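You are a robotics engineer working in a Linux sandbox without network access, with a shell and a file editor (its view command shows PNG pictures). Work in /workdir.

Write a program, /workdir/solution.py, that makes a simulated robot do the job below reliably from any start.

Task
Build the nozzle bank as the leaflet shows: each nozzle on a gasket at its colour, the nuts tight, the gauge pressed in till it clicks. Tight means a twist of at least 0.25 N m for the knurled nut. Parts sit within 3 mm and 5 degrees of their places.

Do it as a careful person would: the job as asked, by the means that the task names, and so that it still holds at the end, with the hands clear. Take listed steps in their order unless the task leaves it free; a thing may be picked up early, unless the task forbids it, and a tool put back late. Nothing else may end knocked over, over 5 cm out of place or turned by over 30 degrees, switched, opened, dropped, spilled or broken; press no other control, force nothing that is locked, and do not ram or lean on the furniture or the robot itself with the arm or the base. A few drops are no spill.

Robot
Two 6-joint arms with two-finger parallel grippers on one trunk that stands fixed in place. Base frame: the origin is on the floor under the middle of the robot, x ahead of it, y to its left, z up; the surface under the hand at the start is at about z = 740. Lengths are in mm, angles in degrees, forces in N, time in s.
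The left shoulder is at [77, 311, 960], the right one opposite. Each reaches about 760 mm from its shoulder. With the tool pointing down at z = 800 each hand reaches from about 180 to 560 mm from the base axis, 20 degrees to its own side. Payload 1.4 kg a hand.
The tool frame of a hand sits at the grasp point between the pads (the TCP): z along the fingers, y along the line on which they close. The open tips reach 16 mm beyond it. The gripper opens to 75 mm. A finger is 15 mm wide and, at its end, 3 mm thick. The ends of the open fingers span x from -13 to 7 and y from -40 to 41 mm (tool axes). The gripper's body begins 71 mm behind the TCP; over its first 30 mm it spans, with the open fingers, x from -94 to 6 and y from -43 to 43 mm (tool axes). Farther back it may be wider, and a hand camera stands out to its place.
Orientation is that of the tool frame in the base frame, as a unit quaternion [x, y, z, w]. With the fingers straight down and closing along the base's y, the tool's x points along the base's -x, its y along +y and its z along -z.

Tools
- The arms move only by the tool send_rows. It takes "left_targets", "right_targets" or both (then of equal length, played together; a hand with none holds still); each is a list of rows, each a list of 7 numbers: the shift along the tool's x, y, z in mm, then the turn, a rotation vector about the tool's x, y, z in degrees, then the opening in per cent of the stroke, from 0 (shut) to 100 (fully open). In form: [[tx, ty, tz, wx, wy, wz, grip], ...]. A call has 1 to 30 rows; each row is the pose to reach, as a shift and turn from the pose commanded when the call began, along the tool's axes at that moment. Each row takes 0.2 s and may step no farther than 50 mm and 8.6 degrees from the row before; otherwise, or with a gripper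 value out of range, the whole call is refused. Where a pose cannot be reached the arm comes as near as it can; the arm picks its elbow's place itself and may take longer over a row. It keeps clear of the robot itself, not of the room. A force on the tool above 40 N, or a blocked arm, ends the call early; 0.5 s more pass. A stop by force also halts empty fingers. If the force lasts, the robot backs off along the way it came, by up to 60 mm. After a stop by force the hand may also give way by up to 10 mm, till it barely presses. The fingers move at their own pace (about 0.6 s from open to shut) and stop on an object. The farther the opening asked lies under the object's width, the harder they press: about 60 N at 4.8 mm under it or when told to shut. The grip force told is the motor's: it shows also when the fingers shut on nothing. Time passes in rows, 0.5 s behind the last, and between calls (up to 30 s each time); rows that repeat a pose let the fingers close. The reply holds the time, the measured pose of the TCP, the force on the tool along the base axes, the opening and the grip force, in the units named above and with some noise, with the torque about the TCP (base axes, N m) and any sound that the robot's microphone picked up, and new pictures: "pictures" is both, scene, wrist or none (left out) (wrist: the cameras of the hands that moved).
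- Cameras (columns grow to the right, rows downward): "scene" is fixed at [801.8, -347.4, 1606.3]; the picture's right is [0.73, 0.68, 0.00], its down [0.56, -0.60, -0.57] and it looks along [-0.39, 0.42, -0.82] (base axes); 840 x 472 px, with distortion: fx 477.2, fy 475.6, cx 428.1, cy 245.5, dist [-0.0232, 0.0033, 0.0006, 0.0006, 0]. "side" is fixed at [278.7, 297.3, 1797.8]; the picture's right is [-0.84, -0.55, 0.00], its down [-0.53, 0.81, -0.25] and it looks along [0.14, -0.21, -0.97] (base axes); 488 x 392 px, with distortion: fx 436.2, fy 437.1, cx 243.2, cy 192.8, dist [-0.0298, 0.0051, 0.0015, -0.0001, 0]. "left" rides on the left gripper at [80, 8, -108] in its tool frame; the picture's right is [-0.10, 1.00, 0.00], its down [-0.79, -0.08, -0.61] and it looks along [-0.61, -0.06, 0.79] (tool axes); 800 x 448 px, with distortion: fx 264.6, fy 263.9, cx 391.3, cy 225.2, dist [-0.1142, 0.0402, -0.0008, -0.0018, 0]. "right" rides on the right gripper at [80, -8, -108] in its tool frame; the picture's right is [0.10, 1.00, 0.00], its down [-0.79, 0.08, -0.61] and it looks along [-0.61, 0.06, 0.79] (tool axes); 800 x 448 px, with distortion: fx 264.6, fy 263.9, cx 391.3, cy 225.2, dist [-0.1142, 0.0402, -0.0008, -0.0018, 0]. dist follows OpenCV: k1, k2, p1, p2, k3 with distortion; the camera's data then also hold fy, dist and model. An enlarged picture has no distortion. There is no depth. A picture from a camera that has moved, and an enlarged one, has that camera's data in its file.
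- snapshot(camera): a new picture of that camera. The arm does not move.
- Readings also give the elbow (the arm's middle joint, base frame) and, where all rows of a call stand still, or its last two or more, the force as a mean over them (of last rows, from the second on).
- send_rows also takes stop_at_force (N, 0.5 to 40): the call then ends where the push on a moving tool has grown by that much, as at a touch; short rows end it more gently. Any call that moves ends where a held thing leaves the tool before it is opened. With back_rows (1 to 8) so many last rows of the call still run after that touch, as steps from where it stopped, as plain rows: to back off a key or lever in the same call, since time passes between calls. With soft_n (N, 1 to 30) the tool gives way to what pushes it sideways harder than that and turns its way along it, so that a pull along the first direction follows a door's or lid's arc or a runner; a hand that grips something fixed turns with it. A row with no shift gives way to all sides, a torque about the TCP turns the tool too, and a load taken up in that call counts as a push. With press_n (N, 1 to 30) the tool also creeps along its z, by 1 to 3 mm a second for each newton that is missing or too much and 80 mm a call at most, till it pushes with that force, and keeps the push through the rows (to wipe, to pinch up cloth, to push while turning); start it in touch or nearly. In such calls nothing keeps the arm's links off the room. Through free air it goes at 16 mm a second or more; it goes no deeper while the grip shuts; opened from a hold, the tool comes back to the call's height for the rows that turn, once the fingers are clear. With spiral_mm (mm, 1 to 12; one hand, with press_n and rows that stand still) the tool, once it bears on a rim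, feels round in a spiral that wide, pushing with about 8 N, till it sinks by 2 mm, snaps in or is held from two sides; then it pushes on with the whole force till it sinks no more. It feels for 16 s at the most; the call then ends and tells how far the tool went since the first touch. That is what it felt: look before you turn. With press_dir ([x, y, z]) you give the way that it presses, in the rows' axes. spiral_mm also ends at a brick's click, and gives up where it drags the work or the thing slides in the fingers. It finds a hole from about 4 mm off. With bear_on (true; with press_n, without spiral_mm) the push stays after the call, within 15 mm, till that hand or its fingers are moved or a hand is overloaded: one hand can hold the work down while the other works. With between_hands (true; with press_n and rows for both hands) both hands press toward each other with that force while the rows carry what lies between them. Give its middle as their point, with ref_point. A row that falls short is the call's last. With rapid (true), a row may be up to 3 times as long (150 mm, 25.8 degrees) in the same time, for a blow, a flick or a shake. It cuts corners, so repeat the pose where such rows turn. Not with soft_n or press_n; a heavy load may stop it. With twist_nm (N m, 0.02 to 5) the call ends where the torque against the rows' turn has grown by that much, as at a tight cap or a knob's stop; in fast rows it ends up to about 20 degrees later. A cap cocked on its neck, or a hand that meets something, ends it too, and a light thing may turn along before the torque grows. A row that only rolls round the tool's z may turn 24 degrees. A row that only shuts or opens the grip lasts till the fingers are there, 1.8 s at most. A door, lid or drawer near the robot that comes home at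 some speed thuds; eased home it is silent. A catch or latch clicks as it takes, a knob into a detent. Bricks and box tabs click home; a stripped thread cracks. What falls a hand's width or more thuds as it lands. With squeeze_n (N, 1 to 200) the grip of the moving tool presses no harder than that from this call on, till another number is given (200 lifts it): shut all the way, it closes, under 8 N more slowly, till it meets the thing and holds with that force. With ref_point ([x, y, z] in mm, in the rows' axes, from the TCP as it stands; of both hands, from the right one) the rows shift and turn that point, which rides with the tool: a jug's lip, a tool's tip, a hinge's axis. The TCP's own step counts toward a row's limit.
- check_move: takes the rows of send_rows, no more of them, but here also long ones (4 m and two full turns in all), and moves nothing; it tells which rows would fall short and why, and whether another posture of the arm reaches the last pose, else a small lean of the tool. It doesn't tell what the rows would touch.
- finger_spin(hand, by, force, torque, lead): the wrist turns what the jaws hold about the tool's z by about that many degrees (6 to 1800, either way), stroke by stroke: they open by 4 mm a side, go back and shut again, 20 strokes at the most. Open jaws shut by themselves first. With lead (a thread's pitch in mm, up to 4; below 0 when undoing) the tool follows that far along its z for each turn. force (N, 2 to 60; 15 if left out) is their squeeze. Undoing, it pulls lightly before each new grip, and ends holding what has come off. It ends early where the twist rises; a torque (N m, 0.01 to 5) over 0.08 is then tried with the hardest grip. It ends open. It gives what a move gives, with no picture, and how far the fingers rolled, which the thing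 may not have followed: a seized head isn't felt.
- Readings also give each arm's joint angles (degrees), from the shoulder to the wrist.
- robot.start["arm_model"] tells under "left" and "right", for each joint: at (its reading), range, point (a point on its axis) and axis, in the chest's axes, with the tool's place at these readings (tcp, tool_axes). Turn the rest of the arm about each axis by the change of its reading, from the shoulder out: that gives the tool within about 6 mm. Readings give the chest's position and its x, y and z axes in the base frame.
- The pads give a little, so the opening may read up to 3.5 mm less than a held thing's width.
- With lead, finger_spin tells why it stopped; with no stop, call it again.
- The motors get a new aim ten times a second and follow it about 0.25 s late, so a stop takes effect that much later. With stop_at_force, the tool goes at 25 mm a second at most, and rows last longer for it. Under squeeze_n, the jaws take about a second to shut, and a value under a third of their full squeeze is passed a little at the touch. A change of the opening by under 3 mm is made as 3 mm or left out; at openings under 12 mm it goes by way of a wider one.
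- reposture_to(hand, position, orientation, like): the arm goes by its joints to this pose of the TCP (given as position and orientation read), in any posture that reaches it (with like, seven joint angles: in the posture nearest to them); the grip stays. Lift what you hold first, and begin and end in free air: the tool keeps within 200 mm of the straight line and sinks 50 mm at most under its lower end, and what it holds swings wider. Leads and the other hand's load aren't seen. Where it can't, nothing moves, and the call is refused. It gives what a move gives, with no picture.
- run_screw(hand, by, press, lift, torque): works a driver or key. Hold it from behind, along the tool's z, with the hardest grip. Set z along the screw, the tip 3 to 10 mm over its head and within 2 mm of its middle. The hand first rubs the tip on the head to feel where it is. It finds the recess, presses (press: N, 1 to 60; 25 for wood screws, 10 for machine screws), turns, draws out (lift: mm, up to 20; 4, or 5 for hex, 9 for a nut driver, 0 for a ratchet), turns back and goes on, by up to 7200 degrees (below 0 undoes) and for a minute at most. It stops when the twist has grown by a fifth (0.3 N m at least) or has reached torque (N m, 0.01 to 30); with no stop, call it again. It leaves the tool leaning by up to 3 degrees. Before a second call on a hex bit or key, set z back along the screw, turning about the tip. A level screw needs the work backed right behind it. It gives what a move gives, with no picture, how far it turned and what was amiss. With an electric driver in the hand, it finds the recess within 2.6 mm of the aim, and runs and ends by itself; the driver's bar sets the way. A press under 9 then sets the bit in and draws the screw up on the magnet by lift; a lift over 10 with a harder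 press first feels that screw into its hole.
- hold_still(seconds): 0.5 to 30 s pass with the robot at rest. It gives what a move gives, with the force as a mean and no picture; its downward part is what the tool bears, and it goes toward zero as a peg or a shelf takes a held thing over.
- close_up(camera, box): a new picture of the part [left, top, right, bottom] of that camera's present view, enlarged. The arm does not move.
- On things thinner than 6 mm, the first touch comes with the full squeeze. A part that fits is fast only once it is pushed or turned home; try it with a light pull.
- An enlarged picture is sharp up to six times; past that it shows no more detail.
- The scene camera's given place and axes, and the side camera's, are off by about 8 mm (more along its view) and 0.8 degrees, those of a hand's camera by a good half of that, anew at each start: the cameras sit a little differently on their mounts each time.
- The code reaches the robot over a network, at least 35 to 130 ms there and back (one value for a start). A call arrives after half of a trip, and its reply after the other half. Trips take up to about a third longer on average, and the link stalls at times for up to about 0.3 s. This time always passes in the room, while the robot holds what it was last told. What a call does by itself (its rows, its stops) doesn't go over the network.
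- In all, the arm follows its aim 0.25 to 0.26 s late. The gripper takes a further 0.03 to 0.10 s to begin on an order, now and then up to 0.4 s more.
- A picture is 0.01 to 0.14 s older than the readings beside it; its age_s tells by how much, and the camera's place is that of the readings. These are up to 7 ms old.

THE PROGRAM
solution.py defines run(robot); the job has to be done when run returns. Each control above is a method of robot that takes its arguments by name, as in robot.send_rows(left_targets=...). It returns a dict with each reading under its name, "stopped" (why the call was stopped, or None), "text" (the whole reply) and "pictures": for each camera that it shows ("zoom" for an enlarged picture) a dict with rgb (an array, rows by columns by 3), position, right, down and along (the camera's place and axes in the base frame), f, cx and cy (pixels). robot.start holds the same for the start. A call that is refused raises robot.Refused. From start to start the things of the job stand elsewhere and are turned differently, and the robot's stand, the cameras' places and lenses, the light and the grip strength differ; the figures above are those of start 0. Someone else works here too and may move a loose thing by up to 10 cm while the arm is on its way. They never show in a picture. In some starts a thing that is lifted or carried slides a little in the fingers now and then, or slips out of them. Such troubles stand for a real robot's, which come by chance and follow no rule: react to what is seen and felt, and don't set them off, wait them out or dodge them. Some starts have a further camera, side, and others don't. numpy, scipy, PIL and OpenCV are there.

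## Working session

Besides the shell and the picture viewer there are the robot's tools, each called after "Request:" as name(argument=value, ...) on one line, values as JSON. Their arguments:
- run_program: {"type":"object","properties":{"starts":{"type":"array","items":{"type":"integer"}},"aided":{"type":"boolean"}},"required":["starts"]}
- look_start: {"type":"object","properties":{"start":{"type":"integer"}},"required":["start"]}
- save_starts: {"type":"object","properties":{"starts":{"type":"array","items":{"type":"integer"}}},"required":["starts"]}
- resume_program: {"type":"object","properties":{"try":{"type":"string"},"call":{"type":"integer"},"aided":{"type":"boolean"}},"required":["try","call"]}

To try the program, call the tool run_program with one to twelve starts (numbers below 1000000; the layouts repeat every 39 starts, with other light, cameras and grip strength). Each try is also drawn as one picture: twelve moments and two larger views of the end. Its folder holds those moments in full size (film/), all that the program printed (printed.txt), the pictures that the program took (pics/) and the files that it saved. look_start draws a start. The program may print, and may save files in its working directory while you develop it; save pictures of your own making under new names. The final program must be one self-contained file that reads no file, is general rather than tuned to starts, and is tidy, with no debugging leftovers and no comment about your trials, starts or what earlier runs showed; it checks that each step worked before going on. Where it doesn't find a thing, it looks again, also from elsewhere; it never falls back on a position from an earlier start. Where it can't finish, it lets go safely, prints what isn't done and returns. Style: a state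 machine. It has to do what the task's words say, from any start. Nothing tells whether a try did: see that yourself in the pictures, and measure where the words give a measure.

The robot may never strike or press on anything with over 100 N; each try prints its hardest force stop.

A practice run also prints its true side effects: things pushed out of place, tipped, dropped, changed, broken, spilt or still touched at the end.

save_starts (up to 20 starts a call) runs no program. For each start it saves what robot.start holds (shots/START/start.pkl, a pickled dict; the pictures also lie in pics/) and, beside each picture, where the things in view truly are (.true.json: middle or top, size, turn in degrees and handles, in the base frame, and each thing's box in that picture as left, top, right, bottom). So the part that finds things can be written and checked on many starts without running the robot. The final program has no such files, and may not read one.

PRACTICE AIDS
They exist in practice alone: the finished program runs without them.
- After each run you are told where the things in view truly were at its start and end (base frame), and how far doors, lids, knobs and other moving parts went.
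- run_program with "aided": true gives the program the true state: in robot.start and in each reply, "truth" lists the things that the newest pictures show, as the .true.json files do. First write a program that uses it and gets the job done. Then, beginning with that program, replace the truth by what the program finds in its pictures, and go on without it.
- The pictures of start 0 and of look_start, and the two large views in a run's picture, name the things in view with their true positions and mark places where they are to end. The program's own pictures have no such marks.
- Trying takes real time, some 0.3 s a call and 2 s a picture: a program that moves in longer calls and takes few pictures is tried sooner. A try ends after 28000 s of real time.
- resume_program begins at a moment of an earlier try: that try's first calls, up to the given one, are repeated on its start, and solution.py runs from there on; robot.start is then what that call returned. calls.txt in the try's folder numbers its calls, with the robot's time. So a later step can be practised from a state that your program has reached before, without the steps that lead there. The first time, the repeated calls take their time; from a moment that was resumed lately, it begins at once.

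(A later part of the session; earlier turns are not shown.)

```bash
cd /workdir; cut -c1-150 runs/036*/notes.txt
```

```text
59 NUDGE nut [ 386.7 -168.2  758.5] [-26.3 -64.9   0. ]
62   fit nut 0.64 1.00 [ 0.7  0.3  0.6 -1.3  0.5  0. ]
64   settle [-0.2  0.1  0.2 -0.1  0.1 -0.1] corr 1
67 PICK gasket
68   grip 2.0  [403.6 266.1 759. ] 0 blk [ 155.8 -125.4   19.2]
70   fit gasket 0.72 1.00 [ 1.8 -0.6  0.6 -2.5  0.1  0. ]
72   settle [ 0.4 -0.7  0.9  0.1 -0.  -0. ] corr 1
73   round left gasket 0 [ 0.4  1.7 -0.6]
75   shut 27.5 13.6
76 FIT gasket
77 DROP gasket [ 44.9 -56.2   0. ]
81   shut 0.0 0.0
81 !! Setback: the gasket is not in the fingers
81 RECOVER gasket
85 !! Not done: put on the gasket at the red port; put on the gasket at the green port; put on the gasket at the blue port; put on the gasket at the y
```

```bash
cd /workdir && ls && wc -l src/* && cat build.py && cat mk.sh && cat dev_drop.py dev_job.py
```

```text
aims.py
blue.pkl
build.py
cal.py
calls.py
col0.py
dev0.py
dev_drop.py
dev_job.py
dev_rec.py
devlib.py
dv.py
e1.py
e2.py
e3.py
ed.py
fitdev.py
gask.pkl
geo0.py
geo1.py
geo2.py
kept.py
kin.py
kp.py
lay.py
mk.sh
mkm.py
mon.sh
mont.py
n.sh
o1.txt
o2.txt
pics
q.py
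relax.pkl
replay.py
runs
settle.npy
shots
show.py
sol.py
solution.py
src
src_bak1
src_bak2
src_bak3
src_bak4
src_bak5
src_bak6
src_bak7
src_bak8
src_bak9
st.py
start0
stop14.txt
t1.py
t10.py
t11.py
t12.py
t13.py
t14.py
t15.py
t16.py
t17.py
t18.py
t19.py
t2.py
t20.py
t21.py
t22.py
t23.py
t24.py
t25.py
t26.py
t27.py
t28.py
t29.py
t3.py
t30.py
t31.py
t32.py
t33.py
t34.py
t35.py
t36.py
t37.py
t38.py
t4.py
t40.py
t41.py
t42.py
t43.py
t44.py
t45.py
t46.py
t47.py
t48.py
t49.py
t5.py
t50.py
t51.py
t52.py
t53.py
t54.py
t55.py
t56.py
t57.py
t58.py
t59.py
t6.py
t60.py
t61.py
t62.py
t63.py
t64.py
t7.py
t8.py
t9.py
t_board.py
t_fing.py
t_fr.py
t_fr2.py
t_fr3.py
t_kin.py
t_sb.py
v
x1.py
x2.py
   142 src/a_base.py
   222 src/b_shapes.py
   300 src/c_vision.py
   312 src/d_arm.py
   190 src/e_world.py
   134 src/f_search.py
   358 src/g_plan.py
   436 src/h_skills.py
   248 src/i_job.py
  2342 total
import glob,sys
def source(upto='z'): return ''.join(open(f).read() for f in sorted(glob.glob('/workdir/src/*.py')) if f.split('/')[-1][0]<=upto)
if __name__=='__main__':
    s=source()
    for f in sys.argv[1:]: s+='\n\n'+open(f).read()
    open('/workdir/solution.py','w').write(s); open('/workdir/sol.py','w').write(source())
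#!/bin/bash
# mk.sh            dev build
# mk.sh RUN CALL   dev build that resumes
cd /workdir; python3 build.py dev_rec.py dev_job.py
if [ -n "$1" ]; then python3 -c "
import glob,base64
f='runs/$1/state_$2.pkl'
open('solution.py','a').write('\nimport base64\nRESUME=($2,base64.b64decode(%r))\n'%base64.b64encode(open(f,'rb').read()))"; fi
python3 -c "import ast;ast.parse(open('/workdir/solution.py').read())"
# ---- development: let parts fall over the block on purpose, to exercise the recovery
_sp=Hand.seat_part; INJ=[None]
def _inj(s,seat,like):
    if INJ[0] is None:
        rng=np.random.default_rng(int(abs(s.world.board.pose.p.sum()*100))); INJ[0]=(rng,{int(rng.integers(1,5)),int(rng.integers(5,9)),int(rng.integers(9,13)),int(rng.choice([7,8,11,12,13,13]))})
    rng,when=INJ[0]; n=1+sum(bool(p.port) for p in s.world.parts)
    if n in when:
        when.discard(n); part=s.arm.held
        for _ in range(8):
            d=np.r_[rng.normal(size=2)*22,0]; tool=s.tool_for(seat.pose(s.world.block,85 if n<5 else 110),like).shifted(d)
            if s.arm.solve(tool)[1] and s.world.clearance(tool,60)>3: break
        s.go(tool); note('DROP',part.name,d); s.arm.set_opening(part.grip.opening); s.arm.set_opening(0); s.check_hold()
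    return _sp(s,seat,like)
Hand.seat_part=_inj
def _t(s): s.part.fast=True; return s.choose
Job.tighten=_t
_wrap(Job,'nudge',None,lambda s: note('NUDGE',s.part.name,s.part.middle,s.transfer.put.p-s.transfer.take.p))
_wrap(Hand,'pick',None,lambda s,p,t: note('  grip',p.grip.point[2],'rough'*(p.grip.narrowest==15),p.middle,round(p.pose.tilt),'blk',s.world.block.pose.inverse()(p.middle)))
MOST_IN_A_ROW,MOST_SETBACKS,MOST_ROUNDS=5,20,12
# ---- development hooks
import traceback
def _wrap(cls,name,after=None,before=None):
    f=getattr(cls,name)
    def g(s,*a,**k):
        if before: before(s,*a,**k)
        r=f(s,*a,**k)
        if after: after(s,r,*a,**k)
        return r
    g.__name__=name; setattr(cls,name,g)
R_=[None]; NOTES=[]
def note(*a):
    t=' '.join(str(x) for x in a); NOTES.append(f"{len(R_[0].log)-1+K0[0]} {t}"); open('notes.txt','a').write(NOTES[-1]+'\n')
def keep(**k): R_[0].log.append(dict(call='keep',**k)) if 0 else R_[0].log[-1].setdefault('keep',[]).append(k)
NAMES={BLOCK:'block',NUT:'nut',GASKET:'gasket',GAUGE:'gauge',BEAM:'beam',STOCKED_BOARD:'board',**{v:k for k,v in NOZZLES.items()}}
def _cov(cs): return [(NAMES.get(sh) or 2*sh.half,p.p,p.R) for sh,p in cs]
def _view(v):
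    d=dict(focal=v.focal,centre=v.centre,dist=v.distortion,cam=(v.camera.p,v.camera.R),covers=_cov(v.covers),rgb=cv2.imencode('.png',v.image.rgb)[1] if v.image.size[0]!=800 else None,size=v.image.size)
    if hasattr(v,'whole'): d['whole']=_view(v.whole)
    return d
def _find(s,r,guesses,spread,*a,**k):
    n=NAMES.get(s.sights[0].shape)
    if QUIET[0] or r.pose is None: return
    note('  fit',n,f'{r.score:.2f} {r.shown:.2f}',r.pose.minus(guesses[0]))
    keep(shape=n,pose=(r.pose.p,r.pose.R),guess=(guesses[0].p,guesses[0].R),score=r.score,spread=spread,sights=[(_view(x.view),_cov(x.covers)) for x in s.sights])
QUIET=[0]
_wrap(Matcher,'find',_find)
def _q(v):
    def f(*a,**k): QUIET[0]=v
    return f
_wrap(Search,'parts',_q(0),_q(1)); _wrap(Hand,'calibrate',_q(0),_q(1))
_wrap(Arm,'settle',lambda s,r,g,*a,**k: note('  settle',g.minus(s.tool),'corr %.0f'%norm((s.chain.jacobian(s.q)[1]@(s.trim-s._t0))[:3])),lambda s,*a,**k: setattr(s,'_t0',s.trim.copy()))
_wrap(Arm,'set_opening',lambda s,r,o,**k: note('  shut',s.opening,s.reply[s.name+'_finger_force']) if o==0 else 0)
_wrap(Hand,'stroke',lambda s,r,nut,ends,sq,lim: note('  stroke',sq,round(r[0],1),r[1],R_[0].peak,s.arm.tool(GRIPS[NUT].pad)-nut.pose(GRIPS[NUT].point)))
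_wrap(Hand,'sits',lambda s,r,p,v: note('  sits',p.name,p.port,r,p.fast))
_wrap(Hand,'press',lambda s,r: note('  press',r,s.height_on_block()))
_wrap(Hand,'lift_block',lambda s,r,h: note('  lifted',h,(s.arm.tool@s.arm.held.in_hand).p,round((s.arm.tool@s.arm.held.in_hand).tilt,1),s.arm.q,s.arm.load))
_wrap(Hand,'insert',lambda s,r,seat,like: note('  insert',seat.port,r,(seat.pose(s.world.block).inverse()@s.arm.tool@s.arm.held.in_hand).p))
_wrap(Hand,'height_on_block',lambda s,r: note('  height',round(r,1)))
_wrap(Hand,'reach_round',lambda s,r,t,tool: note('  round',s.arm.name,t.name,round(180-tool.tilt),s.arm.tool.inverse()(t.pose(t.grip.point))-t.grip.pad))
for _n in ('survey','inspect','slide_block','fetch_block','pick','set_down','fit','tighten','recover','finish'):
    _wrap(Job,_n,None,lambda s,_n=_n: note(_n.upper(),getattr(getattr(s,'part',0),'name','') if _n!='survey' else ''))
_wrap(Job,'survey',lambda s,r: note('  missing',[p.name for p in s.world.parts if p.pose is None],[len(a.sightings) for a in s.arms]))
_wrap(Hand,'leave_block',lambda s,r: note('  left block',s.world.block.pose.p,round(s.world.block.pose.yaw)))
_wrap(Job,'take_block',lambda s,r: note('  to',s.station.p,round(s.station.yaw)))
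MOST_IN_A_ROW,MOST_SETBACKS=5,12
ARMF=('mount','errors','sightings','friction','trim','play','grip','load','q','aim','opening')
def _pk(v): return ('P',np.array(v.p),np.array(v.R)) if isinstance(v,Pose) else v
def _un(v): return Pose(v[1],v[2]) if isinstance(v,tuple) and len(v)==3 and isinstance(v[0],str) else v
def _things(w): return [w.board,w.block,w.fixtures[0],w.fixtures[-1],*w.parts]
def _save(job):
    st=dict(start={k:ST0[0][k] for k in ('arm_model','chest position')},arms=[{f:_pk(getattr(a,f)) for f in ARMF} for a in job.arms],
            things=[{k:_pk(v) for k,v in vars(t).items() if k not in ('shape','grip')} for t in _things(job.world)],parked=[h.parked for h in job.hands])
    pickle.dump(st,open(f'state_{len(R_[0].log)-1+K0[0]}.pkl','wb'))
_wrap(Job,'choose',None,_save)
ST0=[None]; K0=[0]
def _resume(robot):
    st=pickle.loads(RESUME[1]); K0[0]=RESUME[0]; robot.start={**robot.start,**st['start']}; ST0[0]=robot.start
    job=Job(robot)
    for a,d in zip(job.arms,st['arms']):
        for f,v in d.items(): setattr(a,f,_un(v))
    def begin():
        job.set_up(_un(st['things'][0]['pose']))
        for t,d in zip(_things(job.world),st['things']):
            for f,v in d.items(): setattr(t,f,_un(v))
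        for h,p in zip(job.hands,st['parked']): h.parked=p
        job.hand=job.hands[0]; job.surveys=1
        return job.choose
    job.find_bench=begin
    return job
_print=print
def print(*a): note('!!',*a); _print(len(R_[0].log)-1+K0[0],*a)
def run(robot):
    robot=R_[0]=Recorder(robot)
    ST0[0]=robot.start
    try: (_resume(robot) if 'RESUME' in globals() else Job(robot)).run()
    except Exception: _print(traceback.format_exc()[-1200:])
    finally: robot.save(); open('notes.txt','w').write('\n'.join(NOTES))
```

```bash
cd /workdir && cat src/a_base.py src/b_shapes.py
```

```text
"""Builds the nozzle bank: gaskets, nozzles, nuts and gauge on the manifold block.

Lengths are in mm, angles in degrees, forces in N and torques in N m. The world frame is
the robot's base frame, pinned to the board by the hand cameras.
"""
from collections import Counter, namedtuple
from contextlib import suppress
from functools import cached_property, lru_cache
from itertools import compress, product

import cv2
import numpy as np
from scipy.optimize import least_squares
from scipy.spatial.transform import Rotation

X, Y, Z = np.eye(3)
TABLE_Z, BOARD_Z = 740.0, 748.0
TABLE_FRONT = -405.0   # the table's near edge, from the middle of the board


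class Setback(Exception):
    """A step did not work out; the state machine looks again and tries anew."""


class Lost(Setback):
    """A thing is not where it was thought to be."""


# ---------------------------------------------------------------------------- geometry

def norm(v):
    return np.linalg.norm(v, axis=-1)


def unit(v):
    v = np.asarray(v, float)
    return v / (norm(v)[..., None] + 1e-12)


def apply(matrix, v):
    return (matrix @ np.asarray(v, float)[..., None])[..., 0]


def transposed(matrix):
    return np.swapaxes(matrix, -1, -2)


def turn(vector):
    """Rotation matrix (or a stack of them) of a rotation vector in degrees."""
    vector = np.radians(vector)
    return Rotation.from_rotvec(vector.reshape(-1, 3)).as_matrix().reshape(vector.shape + (3,))


def turn_vector(matrix):
    vector = Rotation.from_matrix(matrix.reshape(-1, 3, 3)).as_rotvec()
    return np.degrees(vector).reshape(matrix.shape[:-1])


def about(axis, degrees):
    return turn(np.multiply.outer(degrees, axis))


def angle(a, b):
    return np.degrees(np.arccos(np.clip((unit(a) * unit(b)).sum(-1), -1, 1)))


def wrap(degrees):
    return (degrees + 180) % 360 - 180


def azimuth(v):
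    return np.degrees(np.arctan2(v[..., 1], v[..., 0]))


def heading(degrees):
    return about(Z, degrees)[..., 0]


def swing(a, b):
    """The shortest rotation that takes direction a to direction b."""
    axis = np.cross(a, b)
    return turn(unit(axis if norm(axis) > 1e-9 else np.cross(a, X + 0.3 * Y)) * angle(a, b))


def grid(*axes):
    """All combinations of the given values, one column per axis."""
    return np.stack(np.meshgrid(*axes, indexing="ij"), -1).reshape(-1, len(axes)).astype(float)


class Pose:
    """A rigid placement, or a stack of them: origin p and axes R."""

    def __init__(self, p=(0, 0, 0), R=np.eye(3)):
        p, R = np.asarray(p, float), np.asarray(R, float)
        stack = np.broadcast_shapes(p.shape[:-1], R.shape[:-2])
        self.p, self.R = np.broadcast_to(p, stack + (3,)), np.broadcast_to(R, stack + (3, 3))

    def __matmul__(self, other):
        return Pose(self.p + apply(self.R, other.p), self.R @ other.R)

    def __call__(self, points):
        origin = self.p if self.p.ndim == 1 else self.p[:, None]
        return np.asarray(points, float) @ transposed(self.R) + origin

    def __getitem__(self, index):
        return Pose(self.p[index], self.R[index])

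    def inverse(self):
        return Pose(-apply(transposed(self.R), self.p), transposed(self.R))

    def shifted(self, shift):
        return Pose(self.p + shift, self.R)

    def moved(self, step, pivot=None):
        """Turned by step[3:] about the pivot (else its origin) and shifted by step[:3]."""
        pivot, rotation = self.p if pivot is None else pivot, turn(step[..., 3:])
        return Pose(pivot + apply(rotation, self.p - pivot) + step[..., :3], rotation @ self.R)

    def minus(self, other):
        """The step that takes the other pose to this one."""
        return np.concatenate([self.p - other.p, turn_vector(self.R @ transposed(other.R))], -1)

    @property
    def axis(self):
        return self.R[..., 2]

    @property
    def yaw(self):
        return azimuth(self.R[..., 0])

    @property
    def tilt(self):
        return angle(self.axis, Z)


def level(x, y, z, yaw=0.0):
    return Pose([x, y, z], about(Z, yaw))


def tool_axes(yaw, tilt=0.0):
    """Fingers down with the hand camera facing along yaw; tilt leans the fingertips that way."""
    return about(Z, yaw) @ about(-Y, tilt) @ np.diag([-1.0, 1.0, -1.0])


# ---------------------------------------------------------------------------- shapes

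def ring(z, radius, x=0.0, y=0.0):
    """Points and tangents of a level circle."""
    outward = heading(np.linspace(0, 360, max(16, int(2.5 * radius)), endpoint=False))
    return outward * radius + [x, y, z], np.cross(Z, outward)


def line(a, b, spacing=3.0):
    """Points and tangents of a straight edge."""
    a, b = np.array(a, float), np.array(b, float)
    count = max(2, int(norm(b - a) / spacing))
    shares = (np.arange(count)[:, None] + 0.7) / (count + 0.4)
    return a + shares * (b - a), np.tile(unit(b - a), (count, 1))


def polygon(corners, spacing=3.0):
    return [line(a, b, spacing) for a, b in zip(corners, corners[1:] + corners[:1])]


def rings(*circles):
    return np.vstack([ring(*circle)[0] for circle in circles])


class Shape:
    """What a thing looks like and the room it takes, in its own frame.

    Cylinders are (x, y, radius, bottom, top), boxes are (low corner, high corner), patches
    give surface points by colour, and rests are the tilts at which it can lie on a table.
    """

    def __init__(self, edges=(), cylinders=(), boxes=(), patches=None, middle=(0, 0, 0), rests=(0,)):
        self.fixed_edges, self.rests = list(edges), rests
        self.cylinders = np.array(cylinders, float).reshape(-1, 5)
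        self.boxes = np.array(boxes, float).reshape(-1, 2, 3)
        self.patches = patches or {}
        self.middle = np.array(middle, float)

    def edges(self, eye):
        """Points and tangents of the edges that show from the eye."""
        found = self.fixed_edges + self.silhouettes(eye)
        points, tangents = (np.vstack(column) for column in zip(*found))
        shown = ~self.hides(points, eye)
        return points[shown], tangents[shown]

    def silhouettes(self, eye):
        found = []
        for x, y, radius, bottom, top in self.cylinders:
            sight = eye[:2] - [x, y]
            if norm(sight) > 1.2 * radius and top - bottom > 6:
                spread = np.degrees(np.arccos(radius / norm(sight)))
                for side in radius * heading(azimuth(sight) + np.array([-spread, spread])):
                    found.append(line(side + [x, y, bottom], side + [x, y, top], 2.5))
        return found

    def hides(self, points, eye, skin=0.3):
        """Which points this shape covers from the eye."""
        sight = eye - points
        sight = np.where(abs(sight) < 1e-6, 1e-6, sight)
        hidden = np.zeros(len(points), bool)
        for x, y, radius, bottom, top in self.cylinders:
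            span = np.sort((np.array([[bottom + skin], [top - skin]]) - points[:, 2]) / sight[:, 2], 0)
            near, far = np.clip(span, 0, 1)
            start, way = points[:, :2] - [x, y], sight[:, :2]
            share = np.clip(-(start * way).sum(1) / (way * way).sum(1), near, far)
            hidden |= (far > near) & (norm(start + share[:, None] * way) < radius - skin)
        for low, high in self.boxes:
            a, b = (low + skin - points) / sight, (high - skin - points) / sight
            hidden |= np.minimum(a, b).max(1).clip(0) < np.maximum(a, b).min(1).clip(None, 1)
        return hidden

    def distance(self, points):
        """How far the points are from the shape; below zero inside it."""
        overhangs = [abs(points - (low + high) / 2) - (high - low) / 2 for low, high in self.boxes]
        for x, y, radius, bottom, top in self.cylinders:
            height = abs(points[..., 2] - (bottom + top) / 2) - (top - bottom) / 2
            overhangs.append(np.stack([norm(points[..., :2] - [x, y]) - radius, height], -1))
        return np.min([norm(o.clip(0)) + o.max(-1).clip(None, 0) for o in overhangs], 0)

    def outward(self, points):
        """The directions of the surface at these points."""
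        return np.stack([self.distance(points + d) - self.distance(points - d) for d in np.eye(3)], -1)

    @cached_property
    def hull(self):
        """Points spread over the outside."""
        points = [rings((bottom, r, x, y), ((bottom + top) / 2, r, x, y), (top, r, x, y))[::2]
                  for x, y, r, bottom, top in self.cylinders]
        for low, high in self.boxes:
            counts = np.ceil((high - low) / 18).astype(int) + 1
            lattice = grid(*map(np.linspace, low, high, counts))
            points.append(lattice[((lattice == low) | (lattice == high)).any(1)])
        return np.vstack(points)

    @cached_property
    def reach(self):
        """Radius about the middle that holds the whole shape."""
        return norm(self.hull - self.middle).max()


class BoardShape(Shape):
    """The board with its four gasket posts and the gauge holder; its top is at z = 0."""

    HALF = np.array([150.0, 360.0, 0.0])
    POSTS = [(-118, 168, 9), (-118, 106, 9), (-118, -53, 9), (-118, -115, 9)]
    HOLDER = (-115, -180, 6)

    def __init__(self, edges=()):
        stands = [(x, y, 11, 0, z) for x, y, z in self.POSTS] + [(*self.HOLDER[:2], 13, 0, 20)]
        super().__init__(edges, stands, [(-self.HALF - 8 * Z, self.HALF)])

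    def silhouettes(self, eye):
        found = []
        for across, along in ((X, Y), (-X, Y), (Y, X), (-Y, X)):
            out, run = across * (self.HALF - 0.2), along * self.HALF
            foot = out - Z * (7.8 if eye @ across > out @ across else 0.2)
            found.append(line(foot - run, foot + run, 6))
        return found


# The block's frame lies on the middle of its underside; x points to the inlet.
PORT_X = {"yellow": -82.1, "blue": -12.1, "green": 57.9, "red": 127.9}
PORT_Y, SOCKET_X = 4.4, -139.3
BLOCK_TOP, BOSS_TOP, SPIGOT_TOP, SOCKET_TOP = 36.0, 50.0, 60.0, 52.0


def block_shape():
    edges = polygon([(-161.2, -31, 35.8), (161.7, -31, 35.8), (161.7, 31.2, 35.8), (-161.2, 31.2, 35.8)], 4)
    edges += [line((-160, y, 0.9), (160, y, 0.9), 10) for y in (-31.8, 31.8)]
    edges += [ring(SOCKET_TOP, 8.8, SOCKET_X, PORT_Y), ring(SOCKET_TOP, 5.8, SOCKET_X, PORT_Y),
              ring(36, 9, SOCKET_X, PORT_Y)]
    cylinders = [(SOCKET_X, PORT_Y, 8.9, 36, SOCKET_TOP)]
    patches = {"yellow": rings((44, 8.9, SOCKET_X, PORT_Y))}
    for colour, x in PORT_X.items():
        edges += polygon([(x - 20, -29.6, 36), (x + 20, -29.6, 36), (x + 20, -18.7, 36), (x - 20, -18.7, 36)])
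        edges += polygon([(x - 20, -32, 11), (x + 20, -32, 11), (x + 20, -32, 29), (x - 20, -32, 29)])
        edges += [ring(36, 16.1, x, PORT_Y), ring(BOSS_TOP, 15, x, PORT_Y), ring(BOSS_TOP, 6.7, x, PORT_Y),
                  ring(SPIGOT_TOP, 4.1, x, PORT_Y), ring(SPIGOT_TOP, 5.4, x, PORT_Y)]
        cylinders += [(x, PORT_Y, 16.2, 36, BOSS_TOP - 0.8), (x, PORT_Y, 6.6, 49, SPIGOT_TOP - 1.2)]
        label = grid(x + np.array([-17, -13, 13, 17]), [-27, -24, -21], [36])
        patches[colour] = np.vstack([label, patches.get(colour, label[:0])])
    boxes = [((-162.5, -32, 0), (162.5, 32, 36)), ((162, -11, 7), (184, 11, 29))]
    return Shape(edges, cylinders, boxes, patches, (0, 0, 30))


def nozzle_shape(colour):
    circles = [(0, 14.5), (4.4, 14.3), (19.8, 10), (40.2, 10.1), (42.3, 8.7), (42.3, 6.5), (0, 7)]
    band = {colour: rings((22, 10.1), (29, 10.1), (36, 10.1))}
    return Shape([ring(*c) for c in circles], [(0, 0, 14.4, 0, 4), (0, 0, 10, 4, 41)], [], band, 21 * Z, (0, 97))


BOARD = BoardShape()
STOCKED_BOARD = BoardShape([ring(z + 4, 14.5, x, y) for x, y, z in BoardShape.POSTS])
STANDS = Shape(cylinders=[*BOARD.cylinders, *((x, y, 5.5, z, z + 7) for x, y, z in BoardShape.POSTS)], middle=(-118, 0, 0))
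BEAM = Shape([line((162, -420, z), (162, 420, z), 8) for z in (795, 858)], [], [((-40, -430, 795), (162, 430, 858))],
             middle=(162, 0, 826))
LEAFLET = Shape(boxes=[((0, -330, 0), (200, 330, 300))])
NEXT_DOOR = Shape(boxes=[((-450, -900, 0), (200, -685, 350))], middle=(-125, -790, 175))   # equipment beside the bench
BLOCK = block_shape()
NOZZLES = {colour: nozzle_shape(colour) for colour in PORT_X}
GASKET = Shape([ring(0.3, 14.6), ring(3.5, 14.6), ring(3.5, 7.1), ring(0.3, 7.1)], [(0, 0, 14.6, 0, 3.5)], [],
               {"pale": rings((3.5, 11), (0, 11))}, 2 * Z)
NUT = Shape([ring(0.3, 20.55), ring(21, 20.15), ring(21, 10.7), ring(0, 16.5)], [(0, 0, 20.5, 0, 20.6)], [],
            {"yellow": rings((6, 20.6), (15, 20.6), (21, 15), (0, 18.5))}, 10.5 * Z, (0, 90, 180))
GAUGE = Shape([ring(0, 4), ring(24, 20.2), ring(39, 20.3), ring(41.2, 20.7), ring(42, 18.8)],
              [(0, 0, 4, 0, 22.5), (0, 0, 20.3, 22.5, 41.5)], [],
              {"pale": rings((41.7, 7)), "grey": rings((41.7, 15)), "dark": rings((31, 20.4), (22.4, 14)),
               "yellow": rings((8, 4.1))[::2]}, 27 * Z, (0, 53, 90, 180))

# A finger by its sections: place along the tool's z, thickness, and the pad's far edge in x.
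FINGER_FRONT, FINGER_TIP = 7.0, 16.0
FINGER = np.array([(16, 2.65, -3.6), (13, 3.3, -6.4), (8, 4.1, -11.1), (0, 5.5, -17.8), (-6, 6.5, -21.2),
                   (-12, 7.75, -24.9), (-20, 11.1, -30.1), (-30, 15.2, -36.3), (-40, 19.3, -43),
                   (-50, 23.4, -62), (-60, 25.5, -94)])


class HandShape(Shape):
    """The gripper at an opening, in the tool frame."""

    def __init__(self, opening):
        self.half = opening / 2
        span = max(self.half + 26, 50)
        edges, boxes = [], [((-94, -span, -101), (FINGER_FRONT, span, -58))]
        for side in (-1, 1):
            pad = side * self.half
            edges.append(line((FINGER_FRONT - 1, pad, FINGER_TIP), (FINGER[0, 2], pad, FINGER_TIP)))
            for (z0, thick0, far0), (z1, thick1, far1) in zip(FINGER, FINGER[1:]):
                outer0, outer1 = pad + side * thick0, pad + side * thick1
                if z1 > -55:
                    edges.append(line((FINGER_FRONT, outer0, z0), (FINGER_FRONT, outer1, z1), 2))
                if z1 > -45 and opening > 25:
                    edges.append(line((far0, pad, z0), (far1, pad, z1), 2))
                boxes.append(((far1, min(pad, outer1), z1), (FINGER_FRONT, max(pad, outer1), z0)))
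        super().__init__(edges, [], boxes)

    def edges(self, eye):
        return tuple(np.vstack(column) for column in zip(*self.fixed_edges))

    @cached_property
    def fingers(self):
        points = []
        for z in (16, 13, 9, 4, -2, -10, -20, -32, -45):
            thick, far = (np.interp(-z, -FINGER[:, 0], FINGER[:, k]) for k in (1, 2))
            xs = np.linspace(far, FINGER_FRONT, 3 + int(-far / 14))
            points.append(grid(xs, np.outer([-1, 1], [self.half, self.half + thick]).ravel(), [z]))
        return np.vstack(points)

    @cached_property
    def body(self):
        """Points of the rails, the wrist and the camera."""
        span = self.boxes[0, 1, 1]
        return np.vstack([grid(np.linspace(-94, 7, 5), np.linspace(-span, span, 5), [-60]),
                          grid([-94, -44, 7], [-span, 0, span], [-101]),
                          rings((-150, 42, -44), (-205, 42, -44))[::13],
                          grid([60, 78, 96], [-26, 0, 26], [-126, -90]), grid([35], [-15, 15], [-115])])


@lru_cache(maxsize=200)
def hand_shape(opening):
    return HandShape(opening)
```

```bash
cd /workdir && cat src/c_vision.py
```

```text
# ---------------------------------------------------------------------------- vision

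DIRECTIONS = 8
COLOURS = ("yellow", "red", "green", "blue", "pale", "grey", "dark")


def ramp(values, low, high):
    return np.clip((values - low) / (high - low), 0, 1)


def sample(image, pixels):
    pixels = pixels.astype(np.float32)
    return cv2.remap(image, pixels[..., 0], pixels[..., 1], cv2.INTER_LINEAR, borderMode=cv2.BORDER_REPLICATE)


class Image:
    """Pixels, with the maps of edges and colours that are drawn from them."""

    def __init__(self, rgb):
        self.rgb = np.ascontiguousarray(rgb)
        self.size = np.array(rgb.shape[1::-1])

    @cached_property
    def lab(self):
        lab = cv2.cvtColor(self.rgb.astype(np.float32) / 255, cv2.COLOR_RGB2Lab)
        return cv2.GaussianBlur(lab, (0, 0), 0.7)

    @property
    def chroma(self):
        """Logarithms of red and of blue against green, which shadows leave alone."""
        logs = np.log(cv2.GaussianBlur(self.rgb.astype(np.float32), (0, 0), 0.7) + 10)
        return logs[..., 0] - logs[..., 1], logs[..., 2] - logs[..., 1]

    def colours(self):
        (red, blue), light = self.chroma, self.lab[..., 0]
        bluish = np.maximum(ramp(red, -0.5, -0.7), ramp(red, -0.12, -0.22) * ramp(light, 43, 54))
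        return {"yellow": ramp(blue, -0.15, -0.35) * ramp(red, -0.2, -0.08) * ramp(red + 0.25 * blue, 0.35, 0.2),
                "red": ramp(red + 0.25 * blue, 0.2, 0.4),
                "green": ramp(red, -0.17, -0.3) * ramp(blue, -0.14, -0.25),
                "blue": bluish * ramp(blue, 0, 0.08),
                "pale": ramp(light, 26, 44) * ramp(np.hypot(red, blue), 0.25, 0.12),
                "grey": ramp(light, 16, 26) * ramp(np.hypot(red, blue), 0.4, 0.28),
                "dark": ramp(light, 28, 16)}

    @cached_property
    def maps(self):
        """One map per edge direction, then one per colour, all from 0 to 255."""
        gx, gy = (cv2.Sobel(self.lab, -1, dx, 1 - dx) / 8 for dx in (1, 0))
        xx, xy, yy = (gx * gx).sum(2), (gx * gy).sum(2), (gy * gy).sum(2)
        normals = heading(np.arange(DIRECTIONS) * 180 / DIRECTIONS).astype(np.float32)
        slopes = np.sqrt(abs(np.array([xx * c * c + 2 * xy * c * s + yy * s * s for c, s, _ in normals])))
        edges = np.minimum(slopes / 4, 1) * (slopes >= 0.9 * slopes.max(0))
        return np.array([(255 * m).astype(np.uint8) for m in (*edges, *map(self.colours().get, COLOURS))])

    def colour(self, name):
        return self.maps[DIRECTIONS + COLOURS.index(name)] / 255

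    def spread(self, width):
        """The maps, smeared over so many pixels."""
        kernel = np.ones((width | 1, width | 1), np.uint8)
        return np.array([cv2.GaussianBlur(cv2.dilate(m, kernel) if k < DIRECTIONS else m, (0, 0), 0.3 + width / 2)
                         for k, m in enumerate(self.maps)])


class View:
    """An image with its lens, the camera's pose, and the things that stand in its way."""

    def __init__(self, image, focal, centre, distortion, camera, covers=()):
        self.image, self.focal, self.centre, self.distortion = image, focal, centre, distortion
        self.camera, self.covers = camera, list(covers)

    @classmethod
    def of(cls, picture, camera=None, covers=()):
        if camera is None:
            axes = np.array([picture["right"], picture["down"], picture["along"]]).T
            camera = Pose(picture["position"], turn(turn_vector(axes)))
        focal = np.array([picture["f"], picture.get("fy", picture["f"])])
        centre = np.array([picture["cx"], picture["cy"]])
        return cls(Image(picture["rgb"]), focal, centre, picture.get("dist"), camera, covers)

    def within(self, frame):
        """The same view, told in another frame."""
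        back = frame.inverse()
        covers = [(shape, back @ pose) for shape, pose in self.covers]
        return View(self.image, self.focal, self.centre, self.distortion, back @ self.camera, covers)

    def project(self, points):
        local = (points - self.camera.p) @ self.camera.R
        flat = local[..., :2] / np.maximum(local[..., 2:], 1)
        if self.distortion is not None:
            k1, k2, p1, p2 = self.distortion[:4]
            a, b = flat[..., 0], flat[..., 1]
            r2 = a * a + b * b
            radial = 1 + r2 * (k1 + k2 * r2) + 2 * (p1 * b + p2 * a)
            flat = np.stack([a * radial + p2 * r2, b * radial + p1 * r2], -1)
        return flat * self.focal + self.centre

    def scale(self, point):
        """Pixels per mm at a point."""
        return self.focal[0] / norm(point - self.camera.p)

    def shows(self, points, covers=()):
        pixels = self.project(points)
        shown = ((pixels > 3) & (pixels < self.image.size - 4)).all(-1)
        shown &= angle(points - self.camera.p, self.camera.axis) < 63
        for shape, pose in [*self.covers, *covers]:
            back = pose.inverse()
            shown[shown] = ~shape.hides(back(points[shown]), back(self.camera.p))
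        return shown

    def colour_at(self, points, covers):
        """The typical Lab colour of the points that show, if enough do."""
        points = points[self.shows(points, covers)]
        return np.median(sample(self.image.lab, self.project(points)[None])[0], 0) if len(points) > 5 else None

    def plan(self, xs, ys, z):
        """The picture laid flat on a level plane, with the mask of what it shows."""
        points = grid(xs, ys, [z])
        pixels = self.project(points).reshape(len(xs), len(ys), 2)
        return Image(sample(self.image.rgb, pixels)), self.shows(points).reshape(len(xs), len(ys))

    def crop(self, point, radius, finest=3.0):
        """A small view without distortion that looks straight at a point."""
        scale = min(self.scale(point) * 1.3, finest)
        half, focal = int(radius * scale) + 6, scale * norm(point - self.camera.p)
        camera = Pose(self.camera.p, swing(self.camera.axis, point - self.camera.p) @ self.camera.R)
        steps = np.arange(-half, half + 1)
        rays = camera(grid(steps, steps, [focal])[:, [1, 0, 2]] / scale).reshape(len(steps), len(steps), 3)
        blur = max(0.4 * self.scale(point) / scale, 0.1)
        rgb = sample(cv2.GaussianBlur(self.image.rgb, (0, 0), blur), self.project(rays))
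        return Crop(self, Image(rgb), np.array([focal, focal]), np.array([half, half]), camera)


class Crop(View):
    def __init__(self, whole, image, focal, centre, camera):
        super().__init__(image, focal, centre, None, camera)
        self.whole = whole

    def shows(self, points, covers=()):
        return super().shows(points) & self.whole.shows(points, covers)


class Fit:
    """A pose found in pictures; score is the share of the shape that they bear out."""

    def __init__(self, pose, score=0.0, shown=0.0, information=None):
        self.pose, self.score, self.shown, self.information = pose, score, shown, information


class Sight:
    """A shape as one view shows it."""

    def __init__(self, view, shape, covers=()):
        self.view, self.shape, self.covers = view, shape, covers

    def outline(self, pose):
        """Edge points that show, their normals in the picture, and their share of all."""
        points, tangents = self.shape.edges(pose.inverse()(self.view.camera.p))
        points, tangents = pose(points), tangents @ pose.R.T
        shown = self.view.shows(points, self.covers)
        points, tangents = points[shown], tangents[shown]
        along = unit(self.view.project(points + 0.01 * tangents) - self.view.project(points))
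        return points, along[:, ::-1] * [1, -1], shown.mean()

    def patches(self, pose):
        """Coloured points that show, and the maps they belong to."""
        eye, points, layers = pose.inverse()(self.view.camera.p), [np.zeros((0, 3))], []
        for colour, patch in self.shape.patches.items():
            facing = angle(self.shape.outward(patch), eye - patch) < 70
            patch = pose(patch[facing & ~self.shape.hides(patch, eye)])
            points.append(patch[self.view.shows(patch, self.covers)])
            layers += [DIRECTIONS + COLOURS.index(colour)] * len(points[-1])
        return np.vstack(points), np.array(layers, int)

    def features(self, pose):
        """Points of edges and patches, their maps and their weights."""
        points, normals, _ = self.outline(pose)
        layers = np.round(azimuth(normals) * DIRECTIONS / 180).astype(int) % DIRECTIONS
        kinds = [(p[::1 + len(p) // 150], k[::1 + len(p) // 150], weight)
                 for p, k, weight in ((points, layers, 0.65), (*self.patches(pose), 0.35))]
        weights = [np.full(len(p), weight / max(len(p), 12)) for p, _, weight in kinds]
        return np.vstack([k[0] for k in kinds]), np.concatenate([k[1] for k in kinds]), np.concatenate(weights)

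    def read(self, maps, points, layers):
        pixels = np.clip(self.view.project(points).round(), 0, self.view.image.size - 1).astype(int)
        return maps[layers, pixels[..., 1], pixels[..., 0]] / 255

    def colours(self, pose):
        return self.read(self.view.image.maps, *self.patches(pose))

    def nearest_edges(self, pixels, normals, window):
        """Along each normal: the offset of the likeliest edge, and its strength."""
        offsets = np.arange(-window - 1, window + 1.01, 0.5)
        rays = pixels[:, None] + offsets[:, None] * normals[:, None]
        along = (normals[:, ::-1] * [1, -1])[:, None]
        profile = sum(sample(self.view.image.lab, rays + k * along) for k in (-1, 0, 1)) / 3
        slope = norm(profile[:, 2:] - profile[:, :-2])
        before, here, after, offsets = slope[:, :-2], slope[:, 1:-1], slope[:, 2:], offsets[2:-2]
        merit = np.sqrt(here) * np.exp(-0.5 * (offsets / (0.6 * window)) ** 2) * (here >= before) * (here > after)
        pick = np.arange(len(pixels)), merit.argmax(1)
        bend = np.minimum(before[pick] - 2 * here[pick] + after[pick], -1e-6)
        fine = np.clip(0.5 * (before[pick] - after[pick]) / bend, -0.5, 0.5)
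        return offsets[pick[1]] + 0.5 * fine, here[pick] * (merit[pick] > 0)

    def equations(self, pose, pivot, window):
        """Per edge point: how a step moves it across its edge, how far off it is, and its weight."""
        points, normals, shown = self.outline(pose)
        if len(points) < 8:
            return np.zeros((0, 6)), np.zeros(0), np.zeros(0), shown
        pixels = self.view.project(points)
        offsets, strength = self.nearest_edges(pixels, normals, window)
        nudged = Pose().moved(np.eye(6) * 0.01, pivot)(points)
        slopes = ((self.view.project(nudged) - pixels) * normals).sum(2).T / 0.01
        return slopes, offsets, ramp(strength, 0.7, 4), shown


class Matcher:
    """Lays a shape over its sights. Spreads are six deviations: shifts, then turns about the pivot."""

    def __init__(self, sights, pivot=None, colour_weight=0.7):
        self.sights, self.fixed_pivot, self.colour_weight = sights, pivot, colour_weight
        self.random = np.random.default_rng(0)

    def pivot(self, pose):
        return pose(self.sights[0].shape.middle) if self.fixed_pivot is None else self.fixed_pivot

    def search(self, guesses, spread, tries, keep):
        """The most likely poses about the guesses, by random search from coarse to fine."""
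        runs = [(0, guess, [s.features(guess) for s in self.sights], np.zeros((1, 6))) for guess in guesses]
        runs = [run for run in runs if len(run[2][0][0]) > 10]
        if not runs:
            return []
        points, view = runs[0][2][0][0], self.sights[0].view
        trial = Pose().moved(self.random.normal(size=(30, 6)) * spread, self.pivot(runs[0][1]))
        scatter = np.median(norm(view.project(trial(points)) - view.project(points)))
        widths = [w for w in (11, 7, 4, 2) if w < scatter / 2.2] + [1]
        for stage, width in enumerate(widths):
            share = 1.0 if stage == 0 else min(0.6, 1.2 * widths[stage - 1] / scatter)
            scored, spread_maps = [], [sight.view.image.spread(width) for sight in self.sights]
            for _, guess, features, best in runs:
                steps = best[self.random.integers(len(best), size=tries)]
                steps = np.vstack([best, steps + self.random.normal(size=(tries, 6)) * spread * share])
                moves = Pose().moved(steps, self.pivot(guess))
                scores = np.mean([sight.read(maps, moves(points), layers) @ weights for sight, maps,
                                  (points, layers, weights) in zip(self.sights, spread_maps, features)], 0)
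                scores -= 0.004 * ((steps / np.maximum(spread, 1e-3)) ** 2).sum(1)
                scored.append((scores.max(), guess, features, steps[np.argsort(-scores)[:10]]))
            runs = sorted(scored, key=lambda run: -run[0])[:keep if stage else 2 * keep]
        return [(guess.moved(best[0], self.pivot(guess)), guess) for _, guess, _, best in runs[:keep]]

    def refine(self, pose, prior, spread, windows=(4, 3, 2, 2)):
        """Pulls the pose onto the edges, held to the prior within the spread."""
        hold = np.diag(1 / np.maximum(spread, 1e-3) ** 2)
        for window in windows:
            pivot = self.pivot(pose)
            *columns, shown = zip(*(sight.equations(pose, pivot, window) for sight in self.sights))
            slopes, offsets, weights = map(np.concatenate, columns)
            if not len(offsets):
                return Fit(pose)
            drift = np.r_[pivot - (prior @ pose.inverse())(pivot), pose.minus(prior)[3:]]
            step, trust = np.zeros(6), 6 * min(1, 50 * len(self.sights) / len(offsets))
            for _ in range(5):
                robust = weights / (1 + ((offsets - slopes @ step) / (0.25 * window)) ** 2)
                information = trust * (slopes.T * robust) @ slopes
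                step = np.linalg.solve(information + hold, trust * slopes.T @ (robust * offsets) - hold @ drift)
            pose = pose.moved(step, pivot)
        score = (weights * np.exp(-0.5 * ((offsets - slopes @ step) / 0.8) ** 2)).sum() / (len(offsets) + 12)
        colours = np.concatenate([sight.colours(pose) for sight in self.sights])
        if len(colours) > 3:
            score *= 1 - self.colour_weight * ramp(colours.mean(), 0.6, 0)
        return Fit(pose, score, max(shown), information)

    def find(self, guesses, spread, tries=400, keep=2):
        spread = np.array(spread, float)
        fits = [self.refine(pose, guess, spread) for pose, guess in self.search(guesses, spread, tries, keep)]
        return best_of(fits, guesses[0])


def best_of(fits, otherwise=None):
    return max(fits, key=lambda fit: fit.score, default=Fit(otherwise))


def find_board(view):
    """The board's pose from a fixed camera: a blue rectangle on the pale table."""
    cell, xs, ys = 4, np.arange(100, 1050, 4), np.arange(-700, 750, 4)
    image, shown = view.plan(xs, ys, BOARD_Z)
    (red, blue), light = image.chroma, image.lab[..., 0]
    evidence = ramp(blue - red, 0.2, 0.35) * (blue > 0.05) - (blue - red < 0.15) * ramp(light, 30, 45) * (red < 0)
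    evidence, half = (evidence * shown).astype(np.float32), 105
    cells, best = grid(*[np.arange(-half, half + 1) * cell] * 2, [0]), (-np.inf, None)
    for yaw in range(-24, 25, 2):
        outside = (abs(cells @ about(Z, yaw)) - BoardShape.HALF).max(1).reshape(2 * half + 1, -1)
        pattern = np.where(outside <= 0, 1, -1.0 * (outside < 40)).astype(np.float32)
        match = cv2.filter2D(evidence, -1, pattern, borderType=cv2.BORDER_CONSTANT)
        i, j = np.unravel_index(match.argmax(), match.shape)
        if match[i, j] > best[0]:
            best = match[i, j], level(xs[i], ys[j], BOARD_Z, yaw)
    return Matcher([Sight(view, STOCKED_BOARD)]).find([best[1]], [8, 8, 4, 0.4, 0.4, 1.2], 1500, 1)
```

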